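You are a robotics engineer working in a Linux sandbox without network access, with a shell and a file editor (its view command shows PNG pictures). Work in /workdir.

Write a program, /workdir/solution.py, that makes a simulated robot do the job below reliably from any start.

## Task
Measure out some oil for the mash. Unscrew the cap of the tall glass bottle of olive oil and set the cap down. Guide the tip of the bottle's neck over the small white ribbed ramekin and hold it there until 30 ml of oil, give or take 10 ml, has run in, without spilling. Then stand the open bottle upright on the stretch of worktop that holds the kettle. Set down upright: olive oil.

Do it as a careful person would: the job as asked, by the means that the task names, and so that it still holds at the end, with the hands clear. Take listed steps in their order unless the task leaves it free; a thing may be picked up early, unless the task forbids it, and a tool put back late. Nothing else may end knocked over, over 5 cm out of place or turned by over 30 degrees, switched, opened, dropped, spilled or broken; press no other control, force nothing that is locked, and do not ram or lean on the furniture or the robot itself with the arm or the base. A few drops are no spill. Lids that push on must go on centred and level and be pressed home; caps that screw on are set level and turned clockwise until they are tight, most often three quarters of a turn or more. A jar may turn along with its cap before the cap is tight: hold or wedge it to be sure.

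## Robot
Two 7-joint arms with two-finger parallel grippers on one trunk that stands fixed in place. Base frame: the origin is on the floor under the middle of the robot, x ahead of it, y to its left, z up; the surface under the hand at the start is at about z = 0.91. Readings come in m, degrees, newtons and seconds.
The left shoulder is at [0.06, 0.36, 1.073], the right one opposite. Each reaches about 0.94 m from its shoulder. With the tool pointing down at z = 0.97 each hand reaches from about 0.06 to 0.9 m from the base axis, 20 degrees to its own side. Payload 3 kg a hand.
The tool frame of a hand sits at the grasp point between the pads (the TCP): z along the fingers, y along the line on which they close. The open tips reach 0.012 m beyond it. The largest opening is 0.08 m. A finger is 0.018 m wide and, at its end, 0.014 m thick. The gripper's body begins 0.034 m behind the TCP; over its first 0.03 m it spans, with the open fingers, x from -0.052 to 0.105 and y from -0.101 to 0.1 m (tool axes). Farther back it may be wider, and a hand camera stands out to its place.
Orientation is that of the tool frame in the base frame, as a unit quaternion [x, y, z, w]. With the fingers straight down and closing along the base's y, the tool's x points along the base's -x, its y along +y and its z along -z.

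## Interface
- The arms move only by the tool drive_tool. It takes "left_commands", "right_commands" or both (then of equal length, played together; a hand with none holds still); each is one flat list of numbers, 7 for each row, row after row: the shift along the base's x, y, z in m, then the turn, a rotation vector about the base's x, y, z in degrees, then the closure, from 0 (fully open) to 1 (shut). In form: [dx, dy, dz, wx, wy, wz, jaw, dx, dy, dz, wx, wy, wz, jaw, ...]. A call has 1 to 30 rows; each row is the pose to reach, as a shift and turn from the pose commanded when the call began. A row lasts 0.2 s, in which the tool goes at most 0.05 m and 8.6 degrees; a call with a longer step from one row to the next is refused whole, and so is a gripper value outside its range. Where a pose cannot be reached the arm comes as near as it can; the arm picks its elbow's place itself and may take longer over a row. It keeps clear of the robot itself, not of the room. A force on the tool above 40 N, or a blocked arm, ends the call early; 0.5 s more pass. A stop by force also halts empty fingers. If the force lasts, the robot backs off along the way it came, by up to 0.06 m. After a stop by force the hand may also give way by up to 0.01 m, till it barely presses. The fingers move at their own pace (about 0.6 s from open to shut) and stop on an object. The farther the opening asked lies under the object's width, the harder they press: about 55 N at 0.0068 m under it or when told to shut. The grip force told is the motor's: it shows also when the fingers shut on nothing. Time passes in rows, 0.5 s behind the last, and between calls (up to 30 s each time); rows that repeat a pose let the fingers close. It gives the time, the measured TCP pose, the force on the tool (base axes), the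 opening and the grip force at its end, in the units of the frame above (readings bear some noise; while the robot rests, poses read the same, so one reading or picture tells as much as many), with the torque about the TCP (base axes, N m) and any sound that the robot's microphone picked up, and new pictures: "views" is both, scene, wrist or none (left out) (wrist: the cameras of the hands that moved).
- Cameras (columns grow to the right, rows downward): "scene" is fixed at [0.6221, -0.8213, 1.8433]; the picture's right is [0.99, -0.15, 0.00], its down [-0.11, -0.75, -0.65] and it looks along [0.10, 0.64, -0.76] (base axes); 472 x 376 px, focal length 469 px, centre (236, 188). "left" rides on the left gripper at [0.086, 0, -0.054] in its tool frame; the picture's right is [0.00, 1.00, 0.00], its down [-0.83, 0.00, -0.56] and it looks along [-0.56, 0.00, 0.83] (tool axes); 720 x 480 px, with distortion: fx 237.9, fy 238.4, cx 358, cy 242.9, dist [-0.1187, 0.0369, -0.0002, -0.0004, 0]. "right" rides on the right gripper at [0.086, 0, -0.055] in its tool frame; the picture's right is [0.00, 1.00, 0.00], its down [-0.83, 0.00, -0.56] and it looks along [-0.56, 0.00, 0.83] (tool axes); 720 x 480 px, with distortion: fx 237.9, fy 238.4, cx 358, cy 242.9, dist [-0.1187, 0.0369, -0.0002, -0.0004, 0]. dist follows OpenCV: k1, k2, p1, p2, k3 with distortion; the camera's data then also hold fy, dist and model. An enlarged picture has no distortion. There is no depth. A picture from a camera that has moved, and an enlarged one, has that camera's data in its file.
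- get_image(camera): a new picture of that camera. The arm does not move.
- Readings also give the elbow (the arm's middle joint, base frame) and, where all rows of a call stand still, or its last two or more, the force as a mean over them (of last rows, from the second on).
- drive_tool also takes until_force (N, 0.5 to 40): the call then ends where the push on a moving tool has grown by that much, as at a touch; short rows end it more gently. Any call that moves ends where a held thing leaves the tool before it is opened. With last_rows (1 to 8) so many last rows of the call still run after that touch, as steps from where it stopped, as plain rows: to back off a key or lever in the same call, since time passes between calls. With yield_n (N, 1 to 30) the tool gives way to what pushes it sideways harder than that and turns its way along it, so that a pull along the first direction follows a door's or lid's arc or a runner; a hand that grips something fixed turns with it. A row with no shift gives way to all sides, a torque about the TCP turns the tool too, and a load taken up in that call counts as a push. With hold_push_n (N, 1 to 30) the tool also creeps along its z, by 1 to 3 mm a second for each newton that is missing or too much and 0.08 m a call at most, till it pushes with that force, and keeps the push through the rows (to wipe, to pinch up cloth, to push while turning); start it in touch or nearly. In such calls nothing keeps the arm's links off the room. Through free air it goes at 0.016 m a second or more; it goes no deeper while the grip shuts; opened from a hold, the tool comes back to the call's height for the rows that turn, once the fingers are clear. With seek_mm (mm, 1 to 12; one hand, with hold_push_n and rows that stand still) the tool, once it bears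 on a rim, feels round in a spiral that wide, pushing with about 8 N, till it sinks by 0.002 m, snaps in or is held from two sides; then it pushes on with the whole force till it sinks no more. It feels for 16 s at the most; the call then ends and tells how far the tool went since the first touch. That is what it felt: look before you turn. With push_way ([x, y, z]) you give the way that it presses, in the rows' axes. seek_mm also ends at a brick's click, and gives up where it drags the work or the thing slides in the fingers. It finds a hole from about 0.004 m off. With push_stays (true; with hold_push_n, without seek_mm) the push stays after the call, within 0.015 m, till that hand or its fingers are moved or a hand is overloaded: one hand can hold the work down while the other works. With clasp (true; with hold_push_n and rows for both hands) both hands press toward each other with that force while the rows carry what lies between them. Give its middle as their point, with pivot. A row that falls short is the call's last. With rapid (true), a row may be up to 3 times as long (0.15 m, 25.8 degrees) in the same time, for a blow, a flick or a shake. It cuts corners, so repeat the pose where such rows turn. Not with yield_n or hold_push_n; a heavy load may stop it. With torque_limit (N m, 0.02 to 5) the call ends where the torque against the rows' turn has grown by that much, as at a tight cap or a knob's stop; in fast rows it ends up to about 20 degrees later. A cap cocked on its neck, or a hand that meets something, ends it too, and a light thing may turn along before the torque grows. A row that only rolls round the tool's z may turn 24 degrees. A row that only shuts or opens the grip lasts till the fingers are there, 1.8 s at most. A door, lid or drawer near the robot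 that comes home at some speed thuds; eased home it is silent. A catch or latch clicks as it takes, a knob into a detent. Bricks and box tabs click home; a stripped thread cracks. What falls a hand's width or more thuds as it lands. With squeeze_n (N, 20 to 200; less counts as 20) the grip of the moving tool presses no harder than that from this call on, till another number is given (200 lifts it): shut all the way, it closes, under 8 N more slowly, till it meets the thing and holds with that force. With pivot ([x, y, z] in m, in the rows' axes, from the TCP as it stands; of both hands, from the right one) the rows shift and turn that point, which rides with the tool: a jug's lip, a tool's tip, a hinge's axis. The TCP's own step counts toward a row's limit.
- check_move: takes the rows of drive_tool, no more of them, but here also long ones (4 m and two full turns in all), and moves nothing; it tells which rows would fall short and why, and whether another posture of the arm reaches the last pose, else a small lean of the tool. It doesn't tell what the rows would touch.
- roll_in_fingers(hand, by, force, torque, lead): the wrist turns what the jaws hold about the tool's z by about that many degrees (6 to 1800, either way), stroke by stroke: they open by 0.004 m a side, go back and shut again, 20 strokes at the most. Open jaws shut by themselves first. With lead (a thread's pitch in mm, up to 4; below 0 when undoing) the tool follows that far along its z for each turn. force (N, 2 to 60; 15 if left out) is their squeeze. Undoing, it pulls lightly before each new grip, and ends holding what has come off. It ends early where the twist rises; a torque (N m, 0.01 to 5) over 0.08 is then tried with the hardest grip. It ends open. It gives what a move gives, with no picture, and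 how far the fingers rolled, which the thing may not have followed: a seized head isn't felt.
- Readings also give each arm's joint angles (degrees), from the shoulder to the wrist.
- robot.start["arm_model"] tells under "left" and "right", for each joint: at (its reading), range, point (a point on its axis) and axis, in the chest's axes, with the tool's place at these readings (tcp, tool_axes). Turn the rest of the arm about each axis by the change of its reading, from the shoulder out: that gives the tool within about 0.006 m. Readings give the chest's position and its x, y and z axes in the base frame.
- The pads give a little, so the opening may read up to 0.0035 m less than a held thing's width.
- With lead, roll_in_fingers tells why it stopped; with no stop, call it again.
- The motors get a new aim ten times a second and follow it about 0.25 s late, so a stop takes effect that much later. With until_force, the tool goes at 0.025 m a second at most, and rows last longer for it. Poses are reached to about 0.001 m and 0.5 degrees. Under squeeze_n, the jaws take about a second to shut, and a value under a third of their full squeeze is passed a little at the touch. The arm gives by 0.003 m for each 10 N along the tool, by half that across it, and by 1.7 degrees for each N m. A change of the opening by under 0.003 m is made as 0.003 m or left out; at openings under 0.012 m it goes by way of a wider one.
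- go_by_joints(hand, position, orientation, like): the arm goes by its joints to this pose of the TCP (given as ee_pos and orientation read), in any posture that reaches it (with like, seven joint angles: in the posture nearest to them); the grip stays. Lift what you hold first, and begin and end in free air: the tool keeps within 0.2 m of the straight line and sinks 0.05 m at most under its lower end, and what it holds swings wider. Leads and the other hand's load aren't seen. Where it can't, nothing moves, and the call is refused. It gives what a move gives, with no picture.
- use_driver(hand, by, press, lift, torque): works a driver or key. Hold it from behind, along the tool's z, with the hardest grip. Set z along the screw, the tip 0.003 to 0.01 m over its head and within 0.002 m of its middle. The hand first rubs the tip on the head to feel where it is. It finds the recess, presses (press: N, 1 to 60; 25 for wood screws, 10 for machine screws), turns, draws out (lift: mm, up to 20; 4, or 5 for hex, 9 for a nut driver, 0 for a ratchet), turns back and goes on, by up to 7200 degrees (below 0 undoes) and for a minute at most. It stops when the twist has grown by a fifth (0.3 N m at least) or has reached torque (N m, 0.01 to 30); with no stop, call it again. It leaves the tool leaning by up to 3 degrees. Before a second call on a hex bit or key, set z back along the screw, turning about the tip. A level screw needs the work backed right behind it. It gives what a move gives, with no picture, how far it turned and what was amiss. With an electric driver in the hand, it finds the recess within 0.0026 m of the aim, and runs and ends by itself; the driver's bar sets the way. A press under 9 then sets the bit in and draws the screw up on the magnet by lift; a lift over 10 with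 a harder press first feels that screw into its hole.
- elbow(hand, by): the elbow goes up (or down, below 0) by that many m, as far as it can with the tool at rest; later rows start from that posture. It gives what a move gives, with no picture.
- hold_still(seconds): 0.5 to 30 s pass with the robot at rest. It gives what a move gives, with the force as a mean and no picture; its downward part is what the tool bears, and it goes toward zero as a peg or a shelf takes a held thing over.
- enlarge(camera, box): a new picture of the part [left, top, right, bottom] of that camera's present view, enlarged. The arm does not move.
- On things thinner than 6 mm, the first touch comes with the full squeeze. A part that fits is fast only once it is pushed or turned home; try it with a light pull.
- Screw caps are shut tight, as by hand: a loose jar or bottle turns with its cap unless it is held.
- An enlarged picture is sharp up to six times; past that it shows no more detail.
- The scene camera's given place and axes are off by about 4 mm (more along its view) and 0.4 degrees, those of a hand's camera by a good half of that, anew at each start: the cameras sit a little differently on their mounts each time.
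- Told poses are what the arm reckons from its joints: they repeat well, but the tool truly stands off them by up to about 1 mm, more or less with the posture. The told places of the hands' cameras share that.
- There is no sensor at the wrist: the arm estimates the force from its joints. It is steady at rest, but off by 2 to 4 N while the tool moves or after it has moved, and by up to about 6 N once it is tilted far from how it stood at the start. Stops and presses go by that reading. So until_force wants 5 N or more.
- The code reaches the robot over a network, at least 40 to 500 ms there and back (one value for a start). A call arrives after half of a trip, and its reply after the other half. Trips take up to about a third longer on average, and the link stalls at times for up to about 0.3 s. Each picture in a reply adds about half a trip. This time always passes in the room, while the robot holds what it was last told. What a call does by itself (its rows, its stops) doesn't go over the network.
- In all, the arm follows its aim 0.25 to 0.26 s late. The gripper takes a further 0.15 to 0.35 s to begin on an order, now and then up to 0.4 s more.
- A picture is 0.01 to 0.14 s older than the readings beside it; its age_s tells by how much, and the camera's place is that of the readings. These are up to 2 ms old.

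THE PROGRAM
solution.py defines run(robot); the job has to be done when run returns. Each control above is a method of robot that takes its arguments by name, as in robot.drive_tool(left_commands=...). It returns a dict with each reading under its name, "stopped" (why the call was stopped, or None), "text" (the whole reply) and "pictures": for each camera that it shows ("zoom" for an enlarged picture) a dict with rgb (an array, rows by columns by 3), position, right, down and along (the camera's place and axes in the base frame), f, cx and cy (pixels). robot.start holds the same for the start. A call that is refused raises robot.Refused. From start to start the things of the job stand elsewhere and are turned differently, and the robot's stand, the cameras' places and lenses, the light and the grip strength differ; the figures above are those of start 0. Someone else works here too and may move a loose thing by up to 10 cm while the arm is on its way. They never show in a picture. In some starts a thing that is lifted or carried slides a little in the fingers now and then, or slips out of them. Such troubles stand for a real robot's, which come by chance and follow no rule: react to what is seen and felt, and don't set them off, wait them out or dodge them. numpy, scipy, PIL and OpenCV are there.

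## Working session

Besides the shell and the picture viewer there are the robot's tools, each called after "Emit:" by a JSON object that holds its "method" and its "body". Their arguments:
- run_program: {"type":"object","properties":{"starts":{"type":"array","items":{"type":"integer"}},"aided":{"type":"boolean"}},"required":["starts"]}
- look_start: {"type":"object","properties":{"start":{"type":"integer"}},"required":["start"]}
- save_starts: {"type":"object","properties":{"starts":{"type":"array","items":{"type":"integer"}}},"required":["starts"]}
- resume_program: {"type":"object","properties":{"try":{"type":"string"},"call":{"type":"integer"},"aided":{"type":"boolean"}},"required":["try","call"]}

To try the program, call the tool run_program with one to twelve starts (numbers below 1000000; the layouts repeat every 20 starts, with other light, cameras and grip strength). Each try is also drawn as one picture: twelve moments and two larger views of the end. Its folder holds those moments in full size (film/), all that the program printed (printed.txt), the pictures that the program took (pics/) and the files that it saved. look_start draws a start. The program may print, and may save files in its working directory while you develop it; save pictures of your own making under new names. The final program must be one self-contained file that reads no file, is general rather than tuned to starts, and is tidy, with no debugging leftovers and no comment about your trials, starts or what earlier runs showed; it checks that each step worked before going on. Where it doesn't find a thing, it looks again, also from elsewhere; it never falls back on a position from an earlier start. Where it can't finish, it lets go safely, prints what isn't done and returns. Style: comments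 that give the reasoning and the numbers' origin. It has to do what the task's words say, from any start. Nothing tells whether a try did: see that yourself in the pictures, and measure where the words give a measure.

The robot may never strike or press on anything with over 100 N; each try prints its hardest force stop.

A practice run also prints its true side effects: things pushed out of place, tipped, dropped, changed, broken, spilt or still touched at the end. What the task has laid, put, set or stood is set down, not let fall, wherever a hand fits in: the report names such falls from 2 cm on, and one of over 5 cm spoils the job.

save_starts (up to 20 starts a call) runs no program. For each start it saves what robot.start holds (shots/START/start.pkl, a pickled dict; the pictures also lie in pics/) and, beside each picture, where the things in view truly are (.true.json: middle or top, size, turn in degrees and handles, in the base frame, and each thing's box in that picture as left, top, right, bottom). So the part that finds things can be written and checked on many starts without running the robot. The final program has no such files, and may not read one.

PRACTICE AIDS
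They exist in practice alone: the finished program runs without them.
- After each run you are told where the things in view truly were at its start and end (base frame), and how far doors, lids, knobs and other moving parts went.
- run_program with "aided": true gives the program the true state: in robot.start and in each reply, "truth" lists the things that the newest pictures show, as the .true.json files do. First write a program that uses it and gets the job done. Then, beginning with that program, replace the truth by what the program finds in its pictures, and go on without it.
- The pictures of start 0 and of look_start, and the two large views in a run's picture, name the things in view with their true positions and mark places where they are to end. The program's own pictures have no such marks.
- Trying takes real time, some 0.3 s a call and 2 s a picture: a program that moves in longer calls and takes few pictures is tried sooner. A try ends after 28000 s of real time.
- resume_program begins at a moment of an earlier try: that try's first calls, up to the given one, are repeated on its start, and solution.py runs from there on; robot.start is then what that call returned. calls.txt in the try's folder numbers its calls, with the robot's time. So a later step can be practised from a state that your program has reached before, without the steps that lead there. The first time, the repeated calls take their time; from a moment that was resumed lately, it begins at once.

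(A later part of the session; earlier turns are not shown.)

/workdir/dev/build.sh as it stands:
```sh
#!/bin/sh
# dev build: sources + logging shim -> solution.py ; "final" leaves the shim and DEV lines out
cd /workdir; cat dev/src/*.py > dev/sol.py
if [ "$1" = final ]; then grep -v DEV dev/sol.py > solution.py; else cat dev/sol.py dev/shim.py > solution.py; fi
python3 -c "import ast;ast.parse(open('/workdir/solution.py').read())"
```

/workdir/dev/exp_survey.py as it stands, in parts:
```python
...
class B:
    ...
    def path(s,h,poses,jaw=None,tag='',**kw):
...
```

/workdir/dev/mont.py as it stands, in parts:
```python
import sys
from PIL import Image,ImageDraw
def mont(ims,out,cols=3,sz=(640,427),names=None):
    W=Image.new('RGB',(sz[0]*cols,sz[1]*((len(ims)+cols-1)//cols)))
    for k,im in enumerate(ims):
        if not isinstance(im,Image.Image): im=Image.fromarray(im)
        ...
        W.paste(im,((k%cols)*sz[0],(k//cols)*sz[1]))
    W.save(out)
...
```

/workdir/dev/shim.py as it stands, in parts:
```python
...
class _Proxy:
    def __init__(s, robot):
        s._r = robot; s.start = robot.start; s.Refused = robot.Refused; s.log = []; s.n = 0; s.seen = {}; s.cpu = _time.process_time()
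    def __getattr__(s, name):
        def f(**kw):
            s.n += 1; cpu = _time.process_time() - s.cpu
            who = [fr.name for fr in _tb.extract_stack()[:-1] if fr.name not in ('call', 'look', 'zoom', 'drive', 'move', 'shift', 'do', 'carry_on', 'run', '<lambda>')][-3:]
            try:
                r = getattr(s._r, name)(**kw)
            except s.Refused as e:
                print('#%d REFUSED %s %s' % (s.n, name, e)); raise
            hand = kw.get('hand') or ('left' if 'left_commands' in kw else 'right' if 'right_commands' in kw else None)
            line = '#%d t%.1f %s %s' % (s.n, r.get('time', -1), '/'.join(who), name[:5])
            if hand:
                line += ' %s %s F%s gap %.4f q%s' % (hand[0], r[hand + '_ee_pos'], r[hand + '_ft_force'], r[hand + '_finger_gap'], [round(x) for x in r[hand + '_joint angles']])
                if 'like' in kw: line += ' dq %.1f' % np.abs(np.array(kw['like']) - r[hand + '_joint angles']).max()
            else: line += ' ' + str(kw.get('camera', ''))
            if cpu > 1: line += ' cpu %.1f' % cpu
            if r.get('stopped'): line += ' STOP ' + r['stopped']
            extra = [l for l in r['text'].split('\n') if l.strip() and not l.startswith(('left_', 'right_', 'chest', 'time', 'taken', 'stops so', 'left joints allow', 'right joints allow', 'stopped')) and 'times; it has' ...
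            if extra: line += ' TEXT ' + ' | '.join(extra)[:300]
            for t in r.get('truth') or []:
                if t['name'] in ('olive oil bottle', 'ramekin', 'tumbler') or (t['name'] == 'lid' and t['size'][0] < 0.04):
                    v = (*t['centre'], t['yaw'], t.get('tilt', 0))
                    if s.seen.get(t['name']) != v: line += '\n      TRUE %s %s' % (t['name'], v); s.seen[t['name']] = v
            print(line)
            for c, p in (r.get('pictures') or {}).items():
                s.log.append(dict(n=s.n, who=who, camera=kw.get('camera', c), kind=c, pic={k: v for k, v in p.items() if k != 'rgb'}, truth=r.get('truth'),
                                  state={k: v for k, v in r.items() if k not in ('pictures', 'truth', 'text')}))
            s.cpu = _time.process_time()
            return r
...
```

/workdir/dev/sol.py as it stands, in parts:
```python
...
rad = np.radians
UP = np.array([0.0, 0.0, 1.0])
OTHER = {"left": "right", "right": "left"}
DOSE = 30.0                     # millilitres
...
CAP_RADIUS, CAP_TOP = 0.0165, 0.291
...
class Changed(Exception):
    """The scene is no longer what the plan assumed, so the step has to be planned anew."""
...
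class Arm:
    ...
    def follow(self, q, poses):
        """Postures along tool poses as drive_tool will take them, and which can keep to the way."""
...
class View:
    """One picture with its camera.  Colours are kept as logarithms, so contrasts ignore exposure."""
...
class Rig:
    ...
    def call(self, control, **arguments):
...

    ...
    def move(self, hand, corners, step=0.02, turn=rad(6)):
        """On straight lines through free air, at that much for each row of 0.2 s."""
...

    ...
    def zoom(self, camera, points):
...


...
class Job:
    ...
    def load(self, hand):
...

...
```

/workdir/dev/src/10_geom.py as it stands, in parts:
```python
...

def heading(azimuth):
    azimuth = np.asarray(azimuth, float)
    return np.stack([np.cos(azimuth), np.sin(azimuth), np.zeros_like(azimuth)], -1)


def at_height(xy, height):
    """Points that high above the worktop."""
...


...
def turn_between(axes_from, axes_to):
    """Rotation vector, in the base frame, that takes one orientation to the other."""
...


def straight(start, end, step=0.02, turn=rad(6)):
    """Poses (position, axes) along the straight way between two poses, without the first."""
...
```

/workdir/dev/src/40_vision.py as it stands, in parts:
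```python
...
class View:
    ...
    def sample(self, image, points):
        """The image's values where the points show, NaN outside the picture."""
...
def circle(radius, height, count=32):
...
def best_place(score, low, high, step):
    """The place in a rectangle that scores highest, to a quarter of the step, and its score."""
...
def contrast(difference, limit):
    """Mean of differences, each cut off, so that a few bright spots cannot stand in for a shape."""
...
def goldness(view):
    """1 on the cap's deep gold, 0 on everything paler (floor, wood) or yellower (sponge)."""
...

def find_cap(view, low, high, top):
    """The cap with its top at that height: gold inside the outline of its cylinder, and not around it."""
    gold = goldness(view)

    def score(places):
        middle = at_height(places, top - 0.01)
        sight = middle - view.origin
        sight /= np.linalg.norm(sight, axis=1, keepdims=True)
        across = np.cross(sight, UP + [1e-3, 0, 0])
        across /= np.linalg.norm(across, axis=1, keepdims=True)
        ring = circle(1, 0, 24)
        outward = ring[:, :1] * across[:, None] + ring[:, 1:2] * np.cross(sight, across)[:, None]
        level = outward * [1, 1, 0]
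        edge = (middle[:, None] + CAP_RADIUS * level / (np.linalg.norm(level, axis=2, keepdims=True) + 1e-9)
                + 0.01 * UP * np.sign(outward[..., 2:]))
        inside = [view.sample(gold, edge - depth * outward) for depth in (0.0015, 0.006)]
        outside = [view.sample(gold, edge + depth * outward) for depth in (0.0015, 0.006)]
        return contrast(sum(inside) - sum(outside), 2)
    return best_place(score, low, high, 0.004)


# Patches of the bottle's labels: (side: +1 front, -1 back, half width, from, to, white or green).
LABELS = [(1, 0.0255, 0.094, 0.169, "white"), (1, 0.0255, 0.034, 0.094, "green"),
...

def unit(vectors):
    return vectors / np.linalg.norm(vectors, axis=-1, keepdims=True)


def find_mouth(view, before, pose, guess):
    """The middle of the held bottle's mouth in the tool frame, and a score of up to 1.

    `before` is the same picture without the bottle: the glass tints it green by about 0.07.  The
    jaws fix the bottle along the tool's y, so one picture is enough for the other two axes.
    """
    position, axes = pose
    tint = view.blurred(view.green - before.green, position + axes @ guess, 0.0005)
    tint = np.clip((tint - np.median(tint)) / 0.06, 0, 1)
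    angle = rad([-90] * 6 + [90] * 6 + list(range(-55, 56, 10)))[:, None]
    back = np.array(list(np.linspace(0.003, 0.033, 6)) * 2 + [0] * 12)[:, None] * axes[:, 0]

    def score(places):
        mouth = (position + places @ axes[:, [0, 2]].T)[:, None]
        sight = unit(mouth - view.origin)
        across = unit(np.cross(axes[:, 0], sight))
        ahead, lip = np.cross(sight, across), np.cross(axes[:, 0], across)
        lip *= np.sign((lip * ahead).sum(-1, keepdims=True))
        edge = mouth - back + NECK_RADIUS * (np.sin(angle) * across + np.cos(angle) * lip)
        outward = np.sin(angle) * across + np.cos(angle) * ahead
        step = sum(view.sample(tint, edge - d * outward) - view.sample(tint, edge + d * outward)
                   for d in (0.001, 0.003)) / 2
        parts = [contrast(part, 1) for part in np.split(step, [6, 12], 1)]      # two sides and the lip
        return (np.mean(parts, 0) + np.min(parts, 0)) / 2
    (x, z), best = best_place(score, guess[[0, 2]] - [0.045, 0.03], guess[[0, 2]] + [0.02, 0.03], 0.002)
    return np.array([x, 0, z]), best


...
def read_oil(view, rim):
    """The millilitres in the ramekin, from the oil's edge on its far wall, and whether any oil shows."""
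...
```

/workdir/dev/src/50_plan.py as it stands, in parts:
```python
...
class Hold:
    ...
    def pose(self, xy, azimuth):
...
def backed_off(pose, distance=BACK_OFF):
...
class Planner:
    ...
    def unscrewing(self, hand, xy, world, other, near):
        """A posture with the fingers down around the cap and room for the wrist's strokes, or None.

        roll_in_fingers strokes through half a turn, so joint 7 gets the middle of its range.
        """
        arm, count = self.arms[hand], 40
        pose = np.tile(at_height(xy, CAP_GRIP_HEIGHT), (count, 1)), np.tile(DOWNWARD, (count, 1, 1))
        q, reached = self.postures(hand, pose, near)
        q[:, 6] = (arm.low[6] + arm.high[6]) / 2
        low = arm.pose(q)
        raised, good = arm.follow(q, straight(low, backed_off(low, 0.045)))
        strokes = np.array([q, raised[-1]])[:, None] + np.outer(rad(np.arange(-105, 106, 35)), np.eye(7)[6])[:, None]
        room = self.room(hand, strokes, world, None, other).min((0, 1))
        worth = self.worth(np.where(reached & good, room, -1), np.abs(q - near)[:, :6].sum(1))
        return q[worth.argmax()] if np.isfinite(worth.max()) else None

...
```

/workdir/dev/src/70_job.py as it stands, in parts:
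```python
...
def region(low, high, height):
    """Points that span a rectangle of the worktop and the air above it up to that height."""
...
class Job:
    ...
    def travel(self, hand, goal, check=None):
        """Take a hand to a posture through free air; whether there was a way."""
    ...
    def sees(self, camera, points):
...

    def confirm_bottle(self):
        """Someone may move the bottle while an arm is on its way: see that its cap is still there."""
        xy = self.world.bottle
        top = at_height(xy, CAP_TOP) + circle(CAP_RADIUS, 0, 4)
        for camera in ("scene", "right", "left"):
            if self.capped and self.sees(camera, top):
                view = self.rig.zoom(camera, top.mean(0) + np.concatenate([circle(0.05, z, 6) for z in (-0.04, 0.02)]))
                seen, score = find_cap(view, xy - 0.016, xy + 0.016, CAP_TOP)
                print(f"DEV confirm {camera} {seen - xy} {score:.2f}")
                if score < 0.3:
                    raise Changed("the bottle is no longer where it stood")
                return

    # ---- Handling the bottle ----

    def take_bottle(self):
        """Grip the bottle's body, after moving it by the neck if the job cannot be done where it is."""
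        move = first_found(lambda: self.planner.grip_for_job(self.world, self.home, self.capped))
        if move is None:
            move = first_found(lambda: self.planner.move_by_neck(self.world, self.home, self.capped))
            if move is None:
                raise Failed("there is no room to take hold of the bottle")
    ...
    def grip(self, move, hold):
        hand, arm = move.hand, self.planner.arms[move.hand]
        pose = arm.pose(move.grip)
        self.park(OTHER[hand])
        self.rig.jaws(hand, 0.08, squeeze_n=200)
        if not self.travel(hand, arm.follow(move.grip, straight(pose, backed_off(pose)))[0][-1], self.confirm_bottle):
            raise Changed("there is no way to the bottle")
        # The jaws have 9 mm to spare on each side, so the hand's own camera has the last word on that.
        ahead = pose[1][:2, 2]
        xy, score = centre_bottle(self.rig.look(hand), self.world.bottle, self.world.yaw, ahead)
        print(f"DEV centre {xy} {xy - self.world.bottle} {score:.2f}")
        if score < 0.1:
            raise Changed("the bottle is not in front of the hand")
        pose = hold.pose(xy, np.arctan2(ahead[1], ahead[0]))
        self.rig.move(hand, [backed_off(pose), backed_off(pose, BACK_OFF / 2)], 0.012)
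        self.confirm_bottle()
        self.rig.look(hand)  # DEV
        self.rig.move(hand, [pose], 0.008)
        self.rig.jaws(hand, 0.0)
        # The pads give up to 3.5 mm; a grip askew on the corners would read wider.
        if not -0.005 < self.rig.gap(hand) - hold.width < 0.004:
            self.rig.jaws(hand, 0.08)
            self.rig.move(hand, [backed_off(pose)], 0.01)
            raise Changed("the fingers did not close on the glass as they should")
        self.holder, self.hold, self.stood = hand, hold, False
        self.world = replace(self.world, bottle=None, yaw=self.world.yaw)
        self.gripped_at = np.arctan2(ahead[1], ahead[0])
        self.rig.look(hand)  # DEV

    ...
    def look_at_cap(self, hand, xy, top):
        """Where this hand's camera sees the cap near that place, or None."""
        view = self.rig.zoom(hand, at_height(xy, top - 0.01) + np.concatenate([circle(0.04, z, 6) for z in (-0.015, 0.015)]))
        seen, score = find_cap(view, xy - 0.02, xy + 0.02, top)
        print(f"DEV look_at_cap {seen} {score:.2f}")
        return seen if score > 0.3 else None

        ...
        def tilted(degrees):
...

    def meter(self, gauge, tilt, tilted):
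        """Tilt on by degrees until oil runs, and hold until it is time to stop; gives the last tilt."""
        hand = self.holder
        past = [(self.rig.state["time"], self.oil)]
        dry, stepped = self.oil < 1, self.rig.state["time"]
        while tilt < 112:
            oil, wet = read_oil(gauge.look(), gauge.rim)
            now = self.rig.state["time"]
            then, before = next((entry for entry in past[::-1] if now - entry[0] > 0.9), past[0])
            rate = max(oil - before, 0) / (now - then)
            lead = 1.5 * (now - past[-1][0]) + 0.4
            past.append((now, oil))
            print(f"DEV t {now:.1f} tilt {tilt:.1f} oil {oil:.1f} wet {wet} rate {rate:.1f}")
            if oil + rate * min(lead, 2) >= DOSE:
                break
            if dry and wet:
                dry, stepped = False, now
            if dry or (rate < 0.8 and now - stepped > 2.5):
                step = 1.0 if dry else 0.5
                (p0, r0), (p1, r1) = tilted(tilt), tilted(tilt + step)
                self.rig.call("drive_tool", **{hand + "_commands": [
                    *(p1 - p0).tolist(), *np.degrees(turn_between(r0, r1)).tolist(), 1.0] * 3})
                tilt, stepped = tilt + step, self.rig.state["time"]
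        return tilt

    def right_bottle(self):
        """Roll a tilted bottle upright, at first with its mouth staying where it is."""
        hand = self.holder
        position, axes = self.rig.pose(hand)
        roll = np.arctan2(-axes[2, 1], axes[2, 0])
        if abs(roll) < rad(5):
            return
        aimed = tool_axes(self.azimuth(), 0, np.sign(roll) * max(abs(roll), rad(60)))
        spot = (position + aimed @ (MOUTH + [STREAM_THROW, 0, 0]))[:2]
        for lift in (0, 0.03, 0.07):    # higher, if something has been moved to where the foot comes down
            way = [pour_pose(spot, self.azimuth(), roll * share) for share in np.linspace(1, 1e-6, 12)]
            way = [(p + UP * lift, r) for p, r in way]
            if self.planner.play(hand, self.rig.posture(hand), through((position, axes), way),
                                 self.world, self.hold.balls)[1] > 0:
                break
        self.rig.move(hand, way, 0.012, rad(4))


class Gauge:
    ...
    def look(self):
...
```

Emit:
{"method": "run_program", "body": {"starts": [1], "aided": true}}

```text
start 1: the program ran to its end; ended at 106 s after 62 calls; force stops 0; side effects: oil tipped; oil is still touched; picture: runs/011_start1/film.png
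truly, at the start (base frame, m): olive oil bottle middle [0.605, -0.04, 1.054], turned -72.0 degrees; ramekin middle [0.696, -0.24, 0.933], turned -104.0 degrees; right kitchen unit worktop top [0.788, -0.199, 0.91], turned -90.0 degrees; lid middle [0.605, -0.04, 1.191], turned -72.0 degrees; kettle lid middle [0.899, -0.275, 1.125], turned to -0.0 degrees (shut 0.0, open 82.0); tumbler middle [0.744, -0.4, 0.956], turned 180.0 degrees
truly, at the end (base frame, m): olive oil bottle middle [0.639, -0.109, 1.049], turned -65.0 degrees; ramekin middle [0.696, -0.24, 0.933], turned -104.0 degrees; right kitchen unit worktop top [0.788, -0.199, 0.91], turned -90.0 degrees; lid middle [0.565, -0.334, 0.92], turned -50.0 degrees; tumbler middle [0.744, -0.4, 0.956], turned 180.0 degrees; kettle switch middle [0.801, -0.327, 0.948], turned to 0.0 degrees (shut 0.0, open 14.0); kettle lid middle [0.899, -0.275, 1.125], turned to -0.0 degrees (shut 0.0, open 82.0); kitchen unit cupboard drawer middle [0.726, -0.196, 0.779], slid to 0.0 (shut 0.0, open 0.475); sponge middle [0.89, -0.01, 0.926]; kettle middle [0.898, -0.303, 1.024], turned -90.0 degrees; kettle base middle [0.898, -0.272, 0.921], turned -90.0 degrees; dish soap middle [0.998, -0.01, 1.021], turned -90.0 degrees; microwave door middle [0.656, -0.744, 0.991], turned to 0.0 degrees (shut 0.0, open 100.0)
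truly, parts that move: kettle lid turns from 0 (shut) to 82 (open) degrees: -0 at the start, -0 to -0 on the way, -0 at the end; kitchen unit cupboard drawer slides from 0 (shut) to 475 (open) mm: 0 at the start, 0 to 0 on the way, 0 at the end; kettle switch turns from 0 (shut) to 14 (open) degrees: 0 at the start, 0 to 0 on the way, 0 at the end; microwave door turns from 0 (shut) to 100 (open) degrees: 0 at the start, 0 to 0 on the way, 0 at the end
arry drive l [0.6101, -0.0752, 1.0652] F[2.2, 1.3, -6.2] gap 0.0616 q[49, 27, 5, 105, -102, 80, -48]
      TRUE olive oil bottle (0.618, -0.072, 1.089, -69.0, 0)
#50 t-1.0 <module>/pour/carry get_i left
#51 t-1.0 <module>/pour/carry enlar right
#52 t96.4 <module>/pour/carry drive l [0.6238, -0.1075, 1.0654] F[3.3, -0.4, -4.8] gap 0.0616 q[50, 34, 6, 94, -99, 84, -52]
      TRUE olive oil bottle (0.631, -0.104, 1.089, -66.0, 0)
#53 t-1.0 <module>/pour/carry get_i left
#54 t-1.0 <module>/pour/carry enlar right
#55 t101.6 _run_code/<module>/pour drive l [0.6178, -0.0968, 1.0407] F[3.9, 0.3, -4.6] gap 0.0614 q[52, 34, 3, 97, -99, 82, -118]
      TRUE olive oil bottle (0.633, -0.11, 1.048, -68.0, 70)
#56 t102.6 _run_code/<module>/pour drive l [0.6159, -0.0926, 1.0356] F[2.9, -1.1, -6.1] gap 0.0614 q[52, 34, 3, 98, -99, 83, -123]
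      TRUE olive oil bottle (0.632, -0.106, 1.041, -65.0, 75)
#57 t-1.0 _run_code/<module>/pour enlar right
DEV mouth [0.1725 0.     0.0005] 0.80
#58 t103.8 _run_code/<module>/pour drive l [0.6196, -0.0815, 1.032] F[4.6, -0.2, -5.4] gap 0.0614 q[52, 33, 2, 100, -100, 82, -127]
      TRUE olive oil bottle (0.635, -0.095, 1.036, -67.0, 80)
#59 t-1.0 _run_code/<module>/pour enlar right
      TRUE olive oil bottle (0.636, -0.095, 1.036, -67.0, 80)
DEV mouth [0.168 0.    0.003] 0.76
#60 t104.9 _run_code/<module>/pour drive l [0.6194, -0.0863, 1.0319] F[2.1, 0.4, -6.4] gap 0.0614 q[52, 34, 2, 98, -99, 82, -130]
      TRUE olive oil bottle (0.635, -0.1, 1.035, -69.0, 82)
#61 t-1.0 <module>/pour/meter enlar right
      TRUE olive oil bottle (0.635, -0.1, 1.034, -69.0, 82)
#62 t106.4 _run_code/<module>/pour drive l [0.6235, -0.096, 1.0417] F[2.5, 1.0, -6.0] gap 0.0614 q[52, 35, 3, 96, -99, 82, -117]
      TRUE olive oil bottle (0.639, -0.109, 1.049, -65.0, 68)
Traceback (most recent call last):
  File "solution.py", line 1680, in run
    _real_run(proxy)
    ~~~~~~~~~^^^^^^^
  File "solution.py", line 1635, in run
    job.do()
    ~~~~~~^^
  File "solution.py", line 1191, in do
    self.carry_on()
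    ~~~~~~~~~~~~~^^
  File "solution.py", line 1211, in carry_on
    self.pour()
    ~~~~~~~~~^^
  File "solution.py", line 1556, in pour
    tilt = self.meter(gauge, tilt, lambda degrees: tilted(degrees)) - 2
           ~~~~~~~~~~^^^^^^^^^^^^^^^^^^^^^^^^^^^^^^^^^^^^^^^^^^^^^^
  File "solution.py", line 1576, in meter
    rate = max(oil - before, 0) / (now - then)
           ~~~~~~~~~~~~~~~~~~~~~^~~~~~~~~~~~~~
ZeroDivisionError: float division by zero
```

```bash
cd /workdir; sed 's/<module>\///; s/_run_code\///' runs/011_start1/printed.txt | cut -c1-210 | head -84
```

```text
#1 t2.8 survey drive l [0.5457, 0.1207, 1.4148] F[2.5, 0.8, -2.7] gap 0.0799 q[26, 1, 2, 68, -6, 100, 27]
      TRUE olive oil bottle (0.605, -0.04, 1.054, -72.0, 0)
      TRUE ramekin (0.696, -0.24, 0.933, -104.0, 0)
      TRUE lid (0.605, -0.04, 1.191, -72.0, 0)
#2 t-1.0 survey enlar right
#3 t-1.0 survey enlar left
#4 t-1.0 survey/locate_bottle enlar right
#5 t-1.0 survey/locate_bottle enlar right
DEV bottle right [ 0.6068 -0.0467] 198 0.75
#6 t-1.0 survey/locate_ramekin enlar right
#7 t-1.0 survey/locate_ramekin enlar right
DEV ramekin right [ 0.6928 -0.2394] 0.87 [ 0.6935 -0.2417  0.9623] 0.81
#8 t8.6 take_bottle/grip/jaws drive l [0.545, 0.1206, 1.415] F[2.9, -0.2, -0.8] gap 0.0799 q[26, 1, 2, 68, -6, 100, 27] cpu 2.8
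#9 t10.5 grip/travel/hop go_by l [0.5527, 0.039, 1.292] F[2.9, -0.5, -1.3] gap 0.0799 q[35, 2, 11, 92, -43, 86, 8] dq 5.4
#10 t-1.0 grip/travel/confirm_bottle enlar scene
DEV confirm scene [-0.019  0.004] 0.70
#11 t12.3 grip/travel/hop go_by l [0.4652, -0.0984, 1.1824] F[1.2, 0.4, -0.9] gap 0.0799 q[44, 2, 20, 116, -80, 72, -11] dq 10.7
#12 t-1.0 grip/travel/confirm_bottle enlar scene
DEV confirm scene [-0.019  0.004] 0.68
#13 t14.0 grip/travel/hop go_by l [0.5326, -0.0706, 1.0305] F[3.6, 2.1, -1.4] gap 0.0799 q[53, 23, 8, 117, -101, 84, -41] dq 0.3
      TRUE tumbler (0.744, -0.4, 0.956, 180.0, 0)
#14 t-1.0 grip/travel/confirm_bottle enlar scene
DEV confirm scene [-0.019  0.004] 0.68
#15 t-1.0 take_bottle/grip get_i left
DEV centre [ 0.6043 -0.0391] [-0.0025  0.0076] 0.38
#16 t15.8 take_bottle/grip drive l [0.5633, -0.0521, 1.0295] F[2.3, -0.7, -1.5] gap 0.0799 q[50, 23, 6, 117, -104, 81, -40]
#17 t-1.0 take_bottle/grip/confirm_bottle enlar scene
DEV confirm scene [-0.019  0.004] 0.68
#18 t-1.0 take_bottle/grip get_i left
#19 t17.8 take_bottle/grip drive l [0.5974, -0.0412, 1.0303] F[1.7, 0.6, -2.7] gap 0.0799 q[48, 24, 4, 114, -106, 78, -41]
#20 t19.6 take_bottle/grip/jaws drive l [0.5969, -0.0417, 1.0305] F[2.8, -0.6, -2.1] gap 0.0616 q[48, 24, 4, 114, -106, 78, -41]
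      TRUE olive oil bottle (0.605, -0.039, 1.054, -72.0, 0)
      TRUE lid (0.604, -0.038, 1.192, -72.0, 0)
#21 t-1.0 take_bottle/grip get_i left
#22 t21.4 unscrew/travel/hop go_by r [0.5753, -0.2262, 1.3776] F[0.6, -0.4, -0.5] gap 0.0799 q[6, -4, 9, 79, -1, 96, -27] dq 1.4
#23 t23.1 unscrew/travel/hop go_by r [0.5956, -0.1677, 1.3364] F[0.4, 1.5, 0.6] gap 0.0799 q[9, 3, 12, 77, -2, 94, -63] dq 4.0
#24 t24.7 unscrew/travel/hop go_by r [0.6057, -0.1045, 1.2906] F[1.0, -0.2, 0.4] gap 0.0799 q[18, 9, 8, 76, -2, 92, -99] dq 0.7
#25 t26.4 unscrew/travel/hop go_by r [0.6044, -0.0386, 1.2413] F[1.1, -1.1, 0.4] gap 0.0799 q[23, 16, 9, 73, -3, 92, -134] dq 1.2
#26 t-1.0 unscrew/look_at_cap enlar right
DEV look_at_cap [ 0.5965 -0.0402] 0.42
#27 t32.0 unscrew drive r [0.6042, -0.0396, 1.2413] F[0.1, -2.2, 0.5] gap 0.0799 q[34, 15, -4, 73, 1, 92, 43]
#28 t-1.0 unscrew/look_at_cap enlar right
DEV look_at_cap [ 0.6045 -0.0372] 0.71
DEV cap [ 0.5965 -0.0402] [ 0.6045 -0.0372] [ 0.6045 -0.0392]
#29 t34.0 unscrew/jaws drive r [0.6043, -0.0394, 1.241] F[-0.1, -2.0, 0.2] gap 0.0481 q[34, 15, -4, 74, 1, 91, 43]
#30 t35.8 unscrew drive r [0.6003, -0.0386, 1.1963] F[1.0, -0.3, 1.6] gap 0.0481 q[34, 13, -4, 84, 1, 84, 44]
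#31 t68.5 unscrew roll_ r [0.6036, -0.0394, 1.205] F[0.2, -0.2, -1.6] gap 0.0320 q[14, 14, 20, 81, -5, 86, -183] STOP it has come off its thread and is still held TEXT fingers rolled: -411.0 | strokes: 4
      TRUE olive oil bottle (0.604, -0.039, 1.054, -72.0, 0)
      TRUE lid (0.604, -0.039, 1.2, -22.0, 0)
#32 t69.9 unscrew/jaws drive r [0.6036, -0.0394, 1.2049] F[0.5, 0.0, -1.7] gap 0.0320 q[14, 14, 20, 81, -5, 86, -183]
#33 t71.9 unscrew drive r [0.6037, -0.0399, 1.2552] F[1.5, -1.2, -2.2] gap 0.0320 q[14, 17, 20, 70, -6, 94, -183]
      TRUE lid (0.604, -0.039, 1.25, -22.0, 0)
#34 t73.8 set_cap_down/travel/hop go_by r [0.6746, -0.1514, 1.3159] F[1.1, 0.9, -0.3] gap 0.0320 q[4, 8, 15, 77, 1, 77, -187] dq 4.3
      TRUE olive oil bottle (0.604, -0.04, 1.054, -72.0, 0)
      TRUE lid (0.676, -0.15, 1.312, -34.0, 18)
#35 t75.4 set_cap_down/travel/hop go_by r [0.661, -0.243, 1.1418] F[1.3, -0.2, -0.3] gap 0.0320 q[0, 4, 11, 106, 1, 62, -187] dq 2.7
      TRUE olive oil bottle (0.604, -0.039, 1.054, -72.0, 0)
      TRUE lid (0.662, -0.242, 1.137, -42.0, 9)
#36 t77.0 set_cap_down/travel/hop go_by r [0.5649, -0.3347, 0.9799] F[1.5, 0.6, 1.4] gap 0.0320 q[-4, 0, 7, 133, 0, 47, -187] dq 1.0
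      TRUE lid (0.565, -0.334, 0.975, -49.0, 0)
#37 t78.4 set_cap_down drive r [0.5644, -0.3338, 0.9362] F[1.6, -0.9, 0.5] gap 0.0320 q[-4, 4, 7, 136, -1, 40, -185]
      TRUE lid (0.565, -0.334, 0.932, -50.0, 0)
#38 t82.1 set_cap_down/touch_down drive r [0.5644, -0.334, 0.925] F[2.2, -0.8, 1.0] gap 0.0320 q[-4, 6, 7, 136, -1, 38, -185] STOP stopped in row 15 (right hand): the force on the tool changed by as much as was
      TRUE lid (0.565, -0.334, 0.92, -50.0, 0)
#39 t83.7 set_cap_down/jaws drive r [0.5644, -0.334, 0.9249] F[2.4, -0.9, 0.6] gap 0.0500 q[-4, 6, 7, 136, -1, 38, -185]
#40 t85.3 set_cap_down drive r [0.5647, -0.3339, 0.9326] F[1.8, -0.8, -0.8] gap 0.0500 q[-4, 5, 7, 136, -1, 40, -185]
#41 t87.1 set_cap_down/jaws drive r [0.5647, -0.3339, 0.9326] F[1.5, -0.7, -0.9] gap 0.0799 q[-4, 5, 7, 136, -1, 40, -185]
#42 t-1.0 set_cap_down/look_at_cap enlar right
DEV look_at_cap [ 0.5608 -0.3354] 0.48
#43 t89.1 set_cap_down drive r [0.5643, -0.3339, 0.9829] F[0.4, -1.2, -0.8] gap 0.0799 q[-4, -1, 7, 134, 0, 47, -186]
#44 t91.7 pour/travel/hop go_by r [0.6157, -0.3444, 1.0985] F[0.7, -0.2, -0.4] gap 0.0799 q[10, -6, -12, 125, 18, 50, -170] dq 1.2 cpu 1.2
#45 t-1.0 pour/__init__ enlar right
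DEV gauge [ 0.6925 -0.2442  0.9541] 0.91 [-0.0002 -0.0048]
#46 t93.1 pour/carry drive l [0.596, -0.0422, 1.0641] F[5.2, 1.1, -6.2] gap 0.0616 q[48, 21, 4, 114, -105, 77, -44]
      TRUE olive oil bottle (0.604, -0.039, 1.088, -72.0, 0)
#47 t-1.0 pour/carry get_i left
#48 t-1.0 pour/carry enlar right
#49 t94.8 pour/carry drive l [0.6101, -0.0752, 1.0652] F[2.2, 1.3, -6.2] gap 0.0616 q[49, 27, 5, 105, -102, 80, -48]
      TRUE olive oil bottle (0.618, -0.072, 1.089, -69.0, 0)
#50 t-1.0 pour/carry get_i left
#51 t-1.0 pour/carry enlar right
#52 t96.4 pour/carry drive l [0.6238, -0.1075, 1.0654] F[3.3, -0.4, -4.8] gap 0.0616 q[50, 34, 6, 94, -99, 84, -52]
      TRUE olive oil bottle (0.631, -0.104, 1.089, -66.0, 0)
#53 t-1.0 pour/carry get_i left
```

View /workdir/runs/011_start1/film.png

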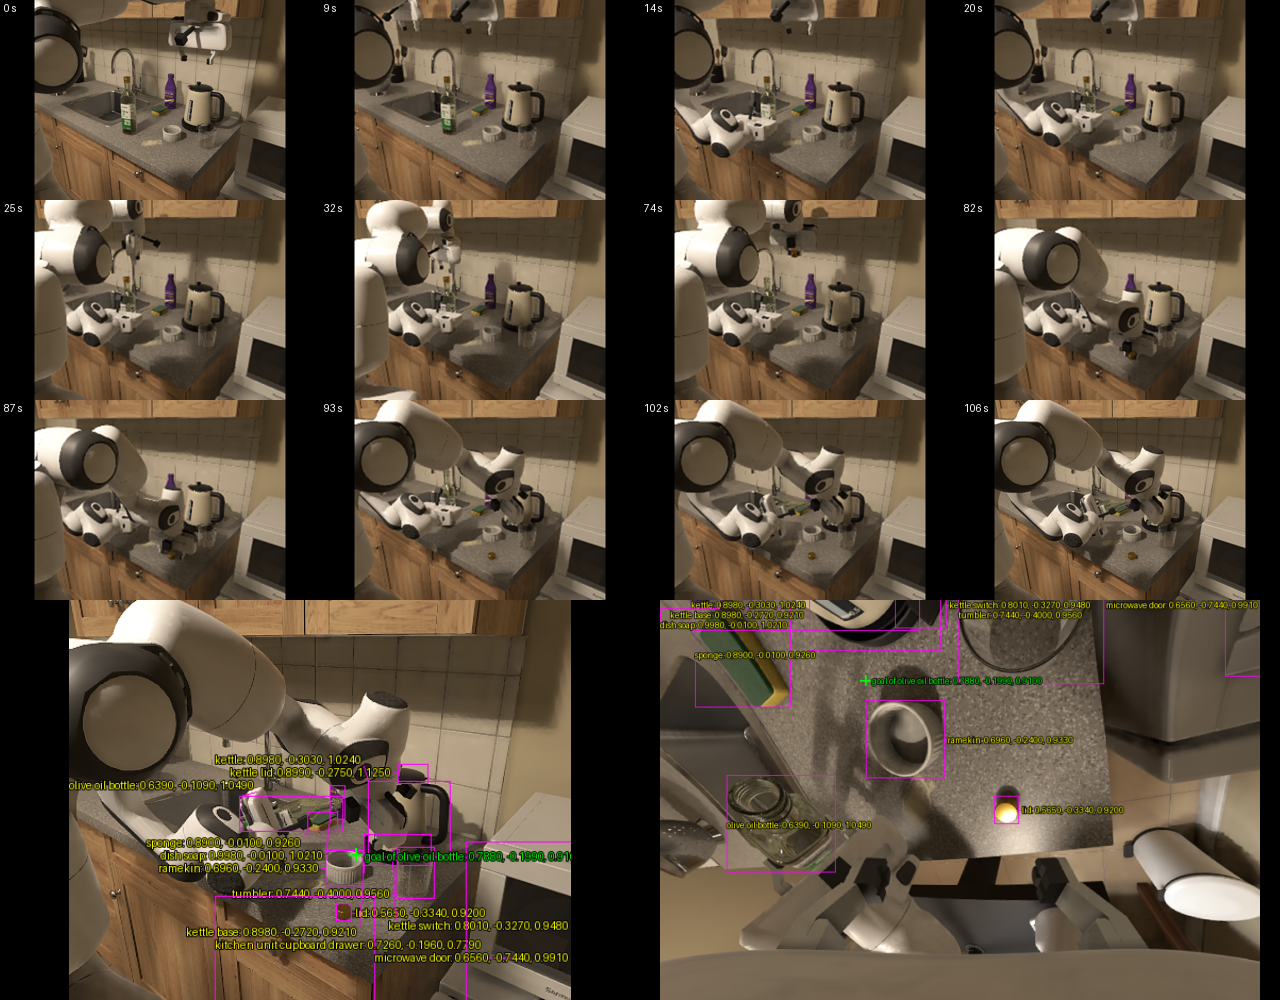

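```bash
cd /workdir; cat > dev/rl.py <<'E'
import pickle,glob,sys,os; sys.path.insert(0,'/workdir/dev')
import numpy as np
from PIL import Image
from mont import mont
from sol import *
np.set_printoptions(suppress=True,precision=4,linewidth=200)
def runlog(pat):
    d=sorted(glob.glob(f'/workdir/runs/{pat}*'))[-1] if not pat.startswith('/') else pat
    L=pickle.load(open(d+'/log.pkl','rb')); files=sorted(glob.glob(d+'/pics/*.png'))
    files=[f for f in files if not os.path.basename(f).startswith('000')]
    assert len(files)==len(L),(len(files),len(L))
    for e,f in zip(L,files): e['file']=f; e['run']=os.path.basename(d)
    return L
def rgb(e): return np.array(Image.open(e['file']).convert('RGB'))
def view(e): return View(dict(e['pic'],rgb=rgb(e)))
def true(e,name):
    for t in e['truth'] or []:
        if t['name']==name and (name!='lid' or t['size'][0]<.04): return t
def show(es,cols=3,sz=(480,320),out='/workdir/dev/a.png'):
    mont([rgb(e) for e in es],out,cols,sz,['%s #%d %s'%(e['run'],e['n'],e['who'][-1]) for e in es])
E
ls runs/011_start1/pics | grep png | tr '\n' ' '; cd dev; python3 -c "
from rl import *
L=runlog('011')
print(L[0]['state'],L[0]['pic'])
show([e for e in L if e['n'] in (15,18,21,26,28,42,47,45,59)])
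"; tail -5 ../runs/011_start1/calls.txt | cut -c1-250
```

```text
000_left.png 000_right.png 000_scene.png 002_zoom.png 003_zoom.png 004_zoom.png 005_zoom.png 006_zoom.png 007_zoom.png 011_zoom.png 013_zoom.png 016_zoom.png 017_left.png 019_zoom.png 020_left.png 024_left.png 030_zoom.png 033_zoom.png 051_zoom.png 054_zoom.png 057_left.png 058_zoom.png 060_left.png 061_zoom.png 063_left.png 064_zoom.png 068_zoom.png 070_zoom.png 072_zoom.png {'stopped': None, '1.34 times; it has an f, cx and cy of its own': ''} {'position': array([ 0.4489, -0.2805,  1.4498]), 'right': array([ 0.0019,  1.    , -0.0027]), 'down': array([0.6902, 0.0006, 0.7236]), 'along': array([ 0.7236, -0.0033, -0.6902]), 'f': 318.9, 'cx': 206.9, 'cy': 377.1, 'age_s': 0.034}
58 103.8 s drive_tool
59 104.0 s enlarge
60 104.9 s drive_tool
61 105.0 s enlarge
62 106.4 s drive_tool
```

View /workdir/dev/a.png

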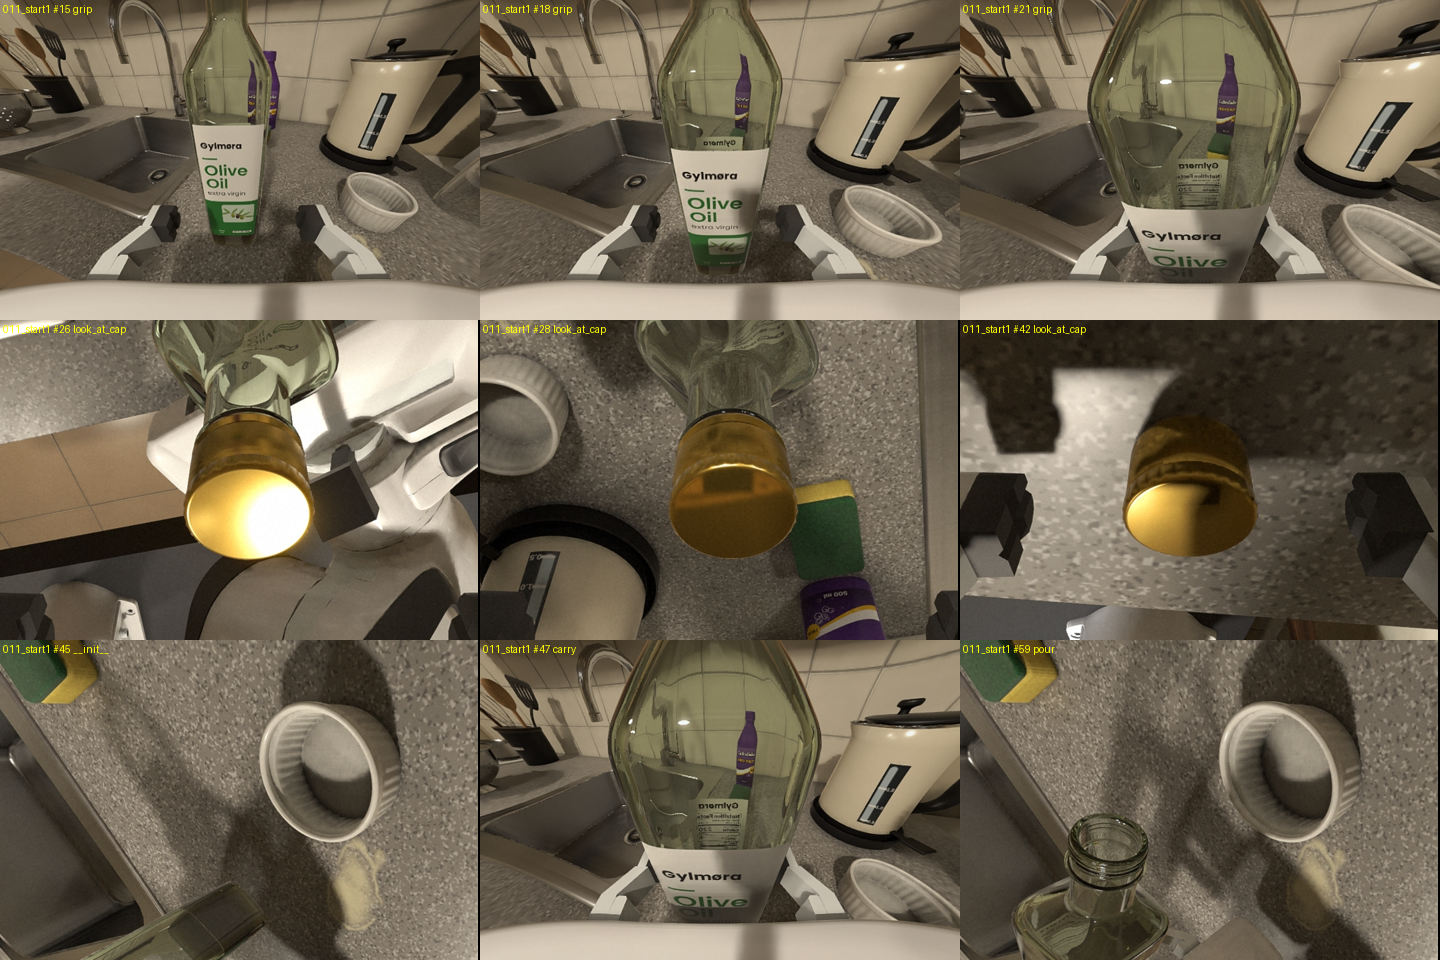

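```bash
cd /workdir; python3 - <<'E'
s=open('dev/src/40_vision.py').read()
a=s.index("def find_cap("); b=s.index("# Patches of the bottle's labels")
s=s[:a]+'''def cap_outline(view, places, top):
    """Points on the outline of a cap with its top at that height, and the outward direction there."""
    middle = at_height(places, top - 0.01)
    sight = unit(middle - view.origin)
    across = unit(np.cross(sight, UP + [1e-3, 0, 0]))
    ring = circle(1, 0, 32)
    sideways, upward = ring[:, :1] * across[:, None], ring[:, 1:2] * np.cross(sight, across)[:, None]
    edge = (middle[:, None] + CAP_RADIUS * (sideways + ring[:, 1:2] * unit(np.cross(across, UP))[:, None]
                                            * np.sign(np.cross(sight, across)[:, None, 2:] * -1))
            + 0.01 * UP * np.sign(upward[..., 2:]))
    return edge, unit(sideways * np.abs(sight[:, None, 2:]) + upward)


def find_cap(view, low, high, top):
    """The cap with its top at that height: gold inside the outline of its cylinder, and not around it."""
    gold = goldness(view)

    def score(places):
        edge, outward = cap_outline(view, places, top)
        inside = [view.sample(gold, edge - depth * outward) for depth in (0.0015, 0.006)]
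        outside = [view.sample(gold, edge + depth * outward) for depth in (0.0015, 0.006)]
        return contrast(sum(inside) - sum(outside), 2)
    return best_place(score, low, high, 0.004)


def refine_cap(view, xy, top):
    """From close by a lamp's reflection can whiten half the cap, so go by the outline's edges alone."""
    def score(places):
        edge, outward = cap_outline(view, places, top)
        step = view.sample(view.log, edge - 0.0006 * outward) - view.sample(view.log, edge + 0.0006 * outward)
        return contrast(np.linalg.norm(step, axis=-1), 0.6)
    return best_place(score, xy - 0.009, xy + 0.009, 0.0006)


'''+s[b:]
u=s.index("def unit(vectors):"); v=s.index("def find_mouth(")
unit=s[u:v]; s=s[:u]+s[v:]
open('dev/src/40_vision.py','w').write(s)
g=open('dev/src/10_geom.py').read()
g=g.replace("def heading(azimuth):",unit+"def heading(azimuth):")
open('dev/src/10_geom.py','w').write(g)
s=open('dev/src/40_vision.py').read()
a=s.index("    middle = at_height(places, top - 0.01)\n    sight = unit"); b=s.index("def find_cap(")
s=s[:a]+'''    middle = at_height(places, top - 0.01)[:, None]
    sight = unit(middle - view.origin)
    away = unit(sight * [1, 1, 0] + 1e-6)
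    across = np.cross(away, UP)
    cos, sin = circle(1, 0).T[:2, :, None]
    # The outline is the far half of the top's edge and the near half of the bottom's.
    edge = middle + CAP_RADIUS * (cos * across + sin * away) + 0.01 * UP * np.sign(sin.round(6))
    return edge, unit(cos * across * np.abs(sight[..., 2:]) + sin * np.cross(across, sight))


'''+s[b:]
open('dev/src/40_vision.py','w').write(s)

s=open('dev/src/70_job.py').read()
a=s.index("    def confirm_bottle("); b=s.index("    # ---- Handling the bottle")
s=s[:a]+'''    def confirm_bottle(self, moving):
        """Someone may move the bottle while an arm is on its way: see that its cap is still there."""
        xy = self.world.bottle
        top = at_height(xy, CAP_TOP) + circle(CAP_RADIUS, 0, 4)
        for camera in ("scene", OTHER[moving]):
            if self.capped and self.sees(camera, top):
                view = self.rig.zoom(camera, region(xy - 0.05, xy + 0.05, 0.06) + UP * (CAP_TOP - 0.04))
                seen, score = find_cap(view, xy - 0.028, xy + 0.028, CAP_TOP)
                print(f"DEV confirm {camera} {seen - xy} {score:.2f}")
                # A camera's mounting error is up to 20 mm here, so compare it with its own first look.
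                if score < 0.3 or np.linalg.norm(seen - self.first_looks.setdefault(camera, seen)) > 0.006:
                    raise Changed("the bottle is no longer where it stood")
                return

'''+s[b:]
s=s.replace('''        if not self.travel(hand, arm.follow(move.grip, straight(pose, backed_off(pose)))[0][-1], self.confirm_bottle):
''','''        self.first_looks = {}
        self.confirm_bottle(hand)
        ready = arm.follow(move.grip, straight(pose, backed_off(pose)))[0][-1]
        if not self.travel(hand, ready, lambda: self.confirm_bottle(hand)):
''')
s=s.replace("        self.confirm_bottle()\n","        self.confirm_bottle(hand)\n")
s=s.replace('''        print(f"DEV look_at_cap {seen} {score:.2f}")
        return seen if score > 0.3 else None''','''        print(f"DEV look_at_cap {seen} {score:.2f} {refine_cap(view, seen, top)}")
        return refine_cap(view, seen, top)[0] if score > 0.2 else None''')
a=s.index("    def meter("); b=s.index("    def right_bottle(")
s=s[:a]+'''    def meter(self, gauge, tilt, tilted):
        """Tilt on in small steps until oil runs, and hold until it is time to stop; gives the last tilt."""
        hand, past = self.holder, []
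        dry, stepped = self.oil < 1, self.rig.state["time"]
        while tilt < 112:
            now = self.rig.state["time"]
            oil, wet = read_oil(gauge.look(), gauge.rim)
            rate = lead = 0.0
            if past:
                then, before = next((entry for entry in past[::-1] if now - entry[0] > 1.2), past[0])
                rate = max(oil - before, 0) / (now - then)
                # A round takes 0.5 s and 2.5 trips over the link, stopping 0.6 s and 1.5 trips.  With
                # half a round on top, stopping now and after the next look miss by the same.
                period = now - past[-1][0]
                lead = 0.6 + 0.6 * (period - 0.5) + period / 2
            past.append((now, oil))
            R = self.rig.pose(hand)[1]  # DEV
            print(f"DEV t {now:.1f} tilt {tilt:.1f} {np.degrees(np.arctan2(-R[2, 1], R[2, 0])):.2f} oil {oil:.1f} wet {wet} rate {rate:.1f} lead {lead:.1f}")
            if oil + rate * lead >= DOSE:
                break
            if dry and wet:
                dry, stepped = False, now
            if dry or (rate < 0.6 and now - stepped > 3):
                step = 1.0 if dry else 0.4
                (p0, r0), (p1, r1) = tilted(tilt), tilted(tilt + step)
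                self.rig.call("drive_tool", **{hand + "_commands": [
                    *(p1 - p0).tolist(), *np.degrees(turn_between(r0, r1)).tolist(), 1.0] * 3})
                tilt, stepped = tilt + step, self.rig.state["time"]
            else:
                self.rig.call("hold_still", seconds=0.5)
        return tilt

'''+s[b:]
open('dev/src/70_job.py','w').write(s)
s=open('dev/src/50_plan.py').read()
s=s.replace('''        roll_in_fingers strokes through half a turn, so joint 7 gets the middle of its range.
''','''        roll_in_fingers strokes through most of the range of joint 7; the posture has its middle.
''').replace("rad(np.arange(-105, 106, 35))","rad(np.arange(-140, 141, 35))")
open('dev/src/50_plan.py','w').write(s)
s=open('dev/shim.py').read()
s=s.replace("'run', '<lambda>')","'run', '<lambda>', '<module>', '_run_code', '_run_module_as_main')")
s=s.replace("line = '#%d t%.1f %s %s' % (s.n, r.get('time', -1), '/'.join(who), name[:5])","line = '#%d %s %s %s' % (s.n, r.get('time', ''), '/'.join(who), name[:5])")
s=s.replace("state={k: v for k, v in r.items() if k not in ('pictures', 'truth', 'text')}))","state=dict(s.st)))")
s=s.replace("            print(line)\n","            print(line); s.st.update({k: v for k, v in r.items() if k not in ('pictures', 'truth', 'text')})\n")
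s=s.replace("s.log = [];","s.log = []; s.st = {};")
open('dev/shim.py','w').write(s)
E
sh dev/build.sh; cd dev; python3 -c "
from rl import *
L=runlog('011')
for e in L:
    if e['n'] in (26,28,42,10):
        v=view(e); t=np.array((true(e,'lid') or {'centre':[.605,-.04,1.19]})['centre']); top=CAP_TOP if t[2]>1 else .02
        xy,s=find_cap(v,t[:2]-.02,t[:2]+.02,top); r=refine_cap(v,xy,top); print(e['n'],xy-t[:2],s,r[0]-t[:2],r[1])
"
```

```text
10 [-0.017 -0.002] 0.7187401 [-0.0164  0.001 ] 0.7520552
26 [-0.001 -0.003] 0.48165065 [ 0.0004 -0.0043] 0.75703853
28 [0. 0.] 0.75382483 [-0.0009  0.0015] 0.6671894
42 [-0.005 -0.003] 0.5137071 [ 0.003  -0.0039] 0.59772754
```

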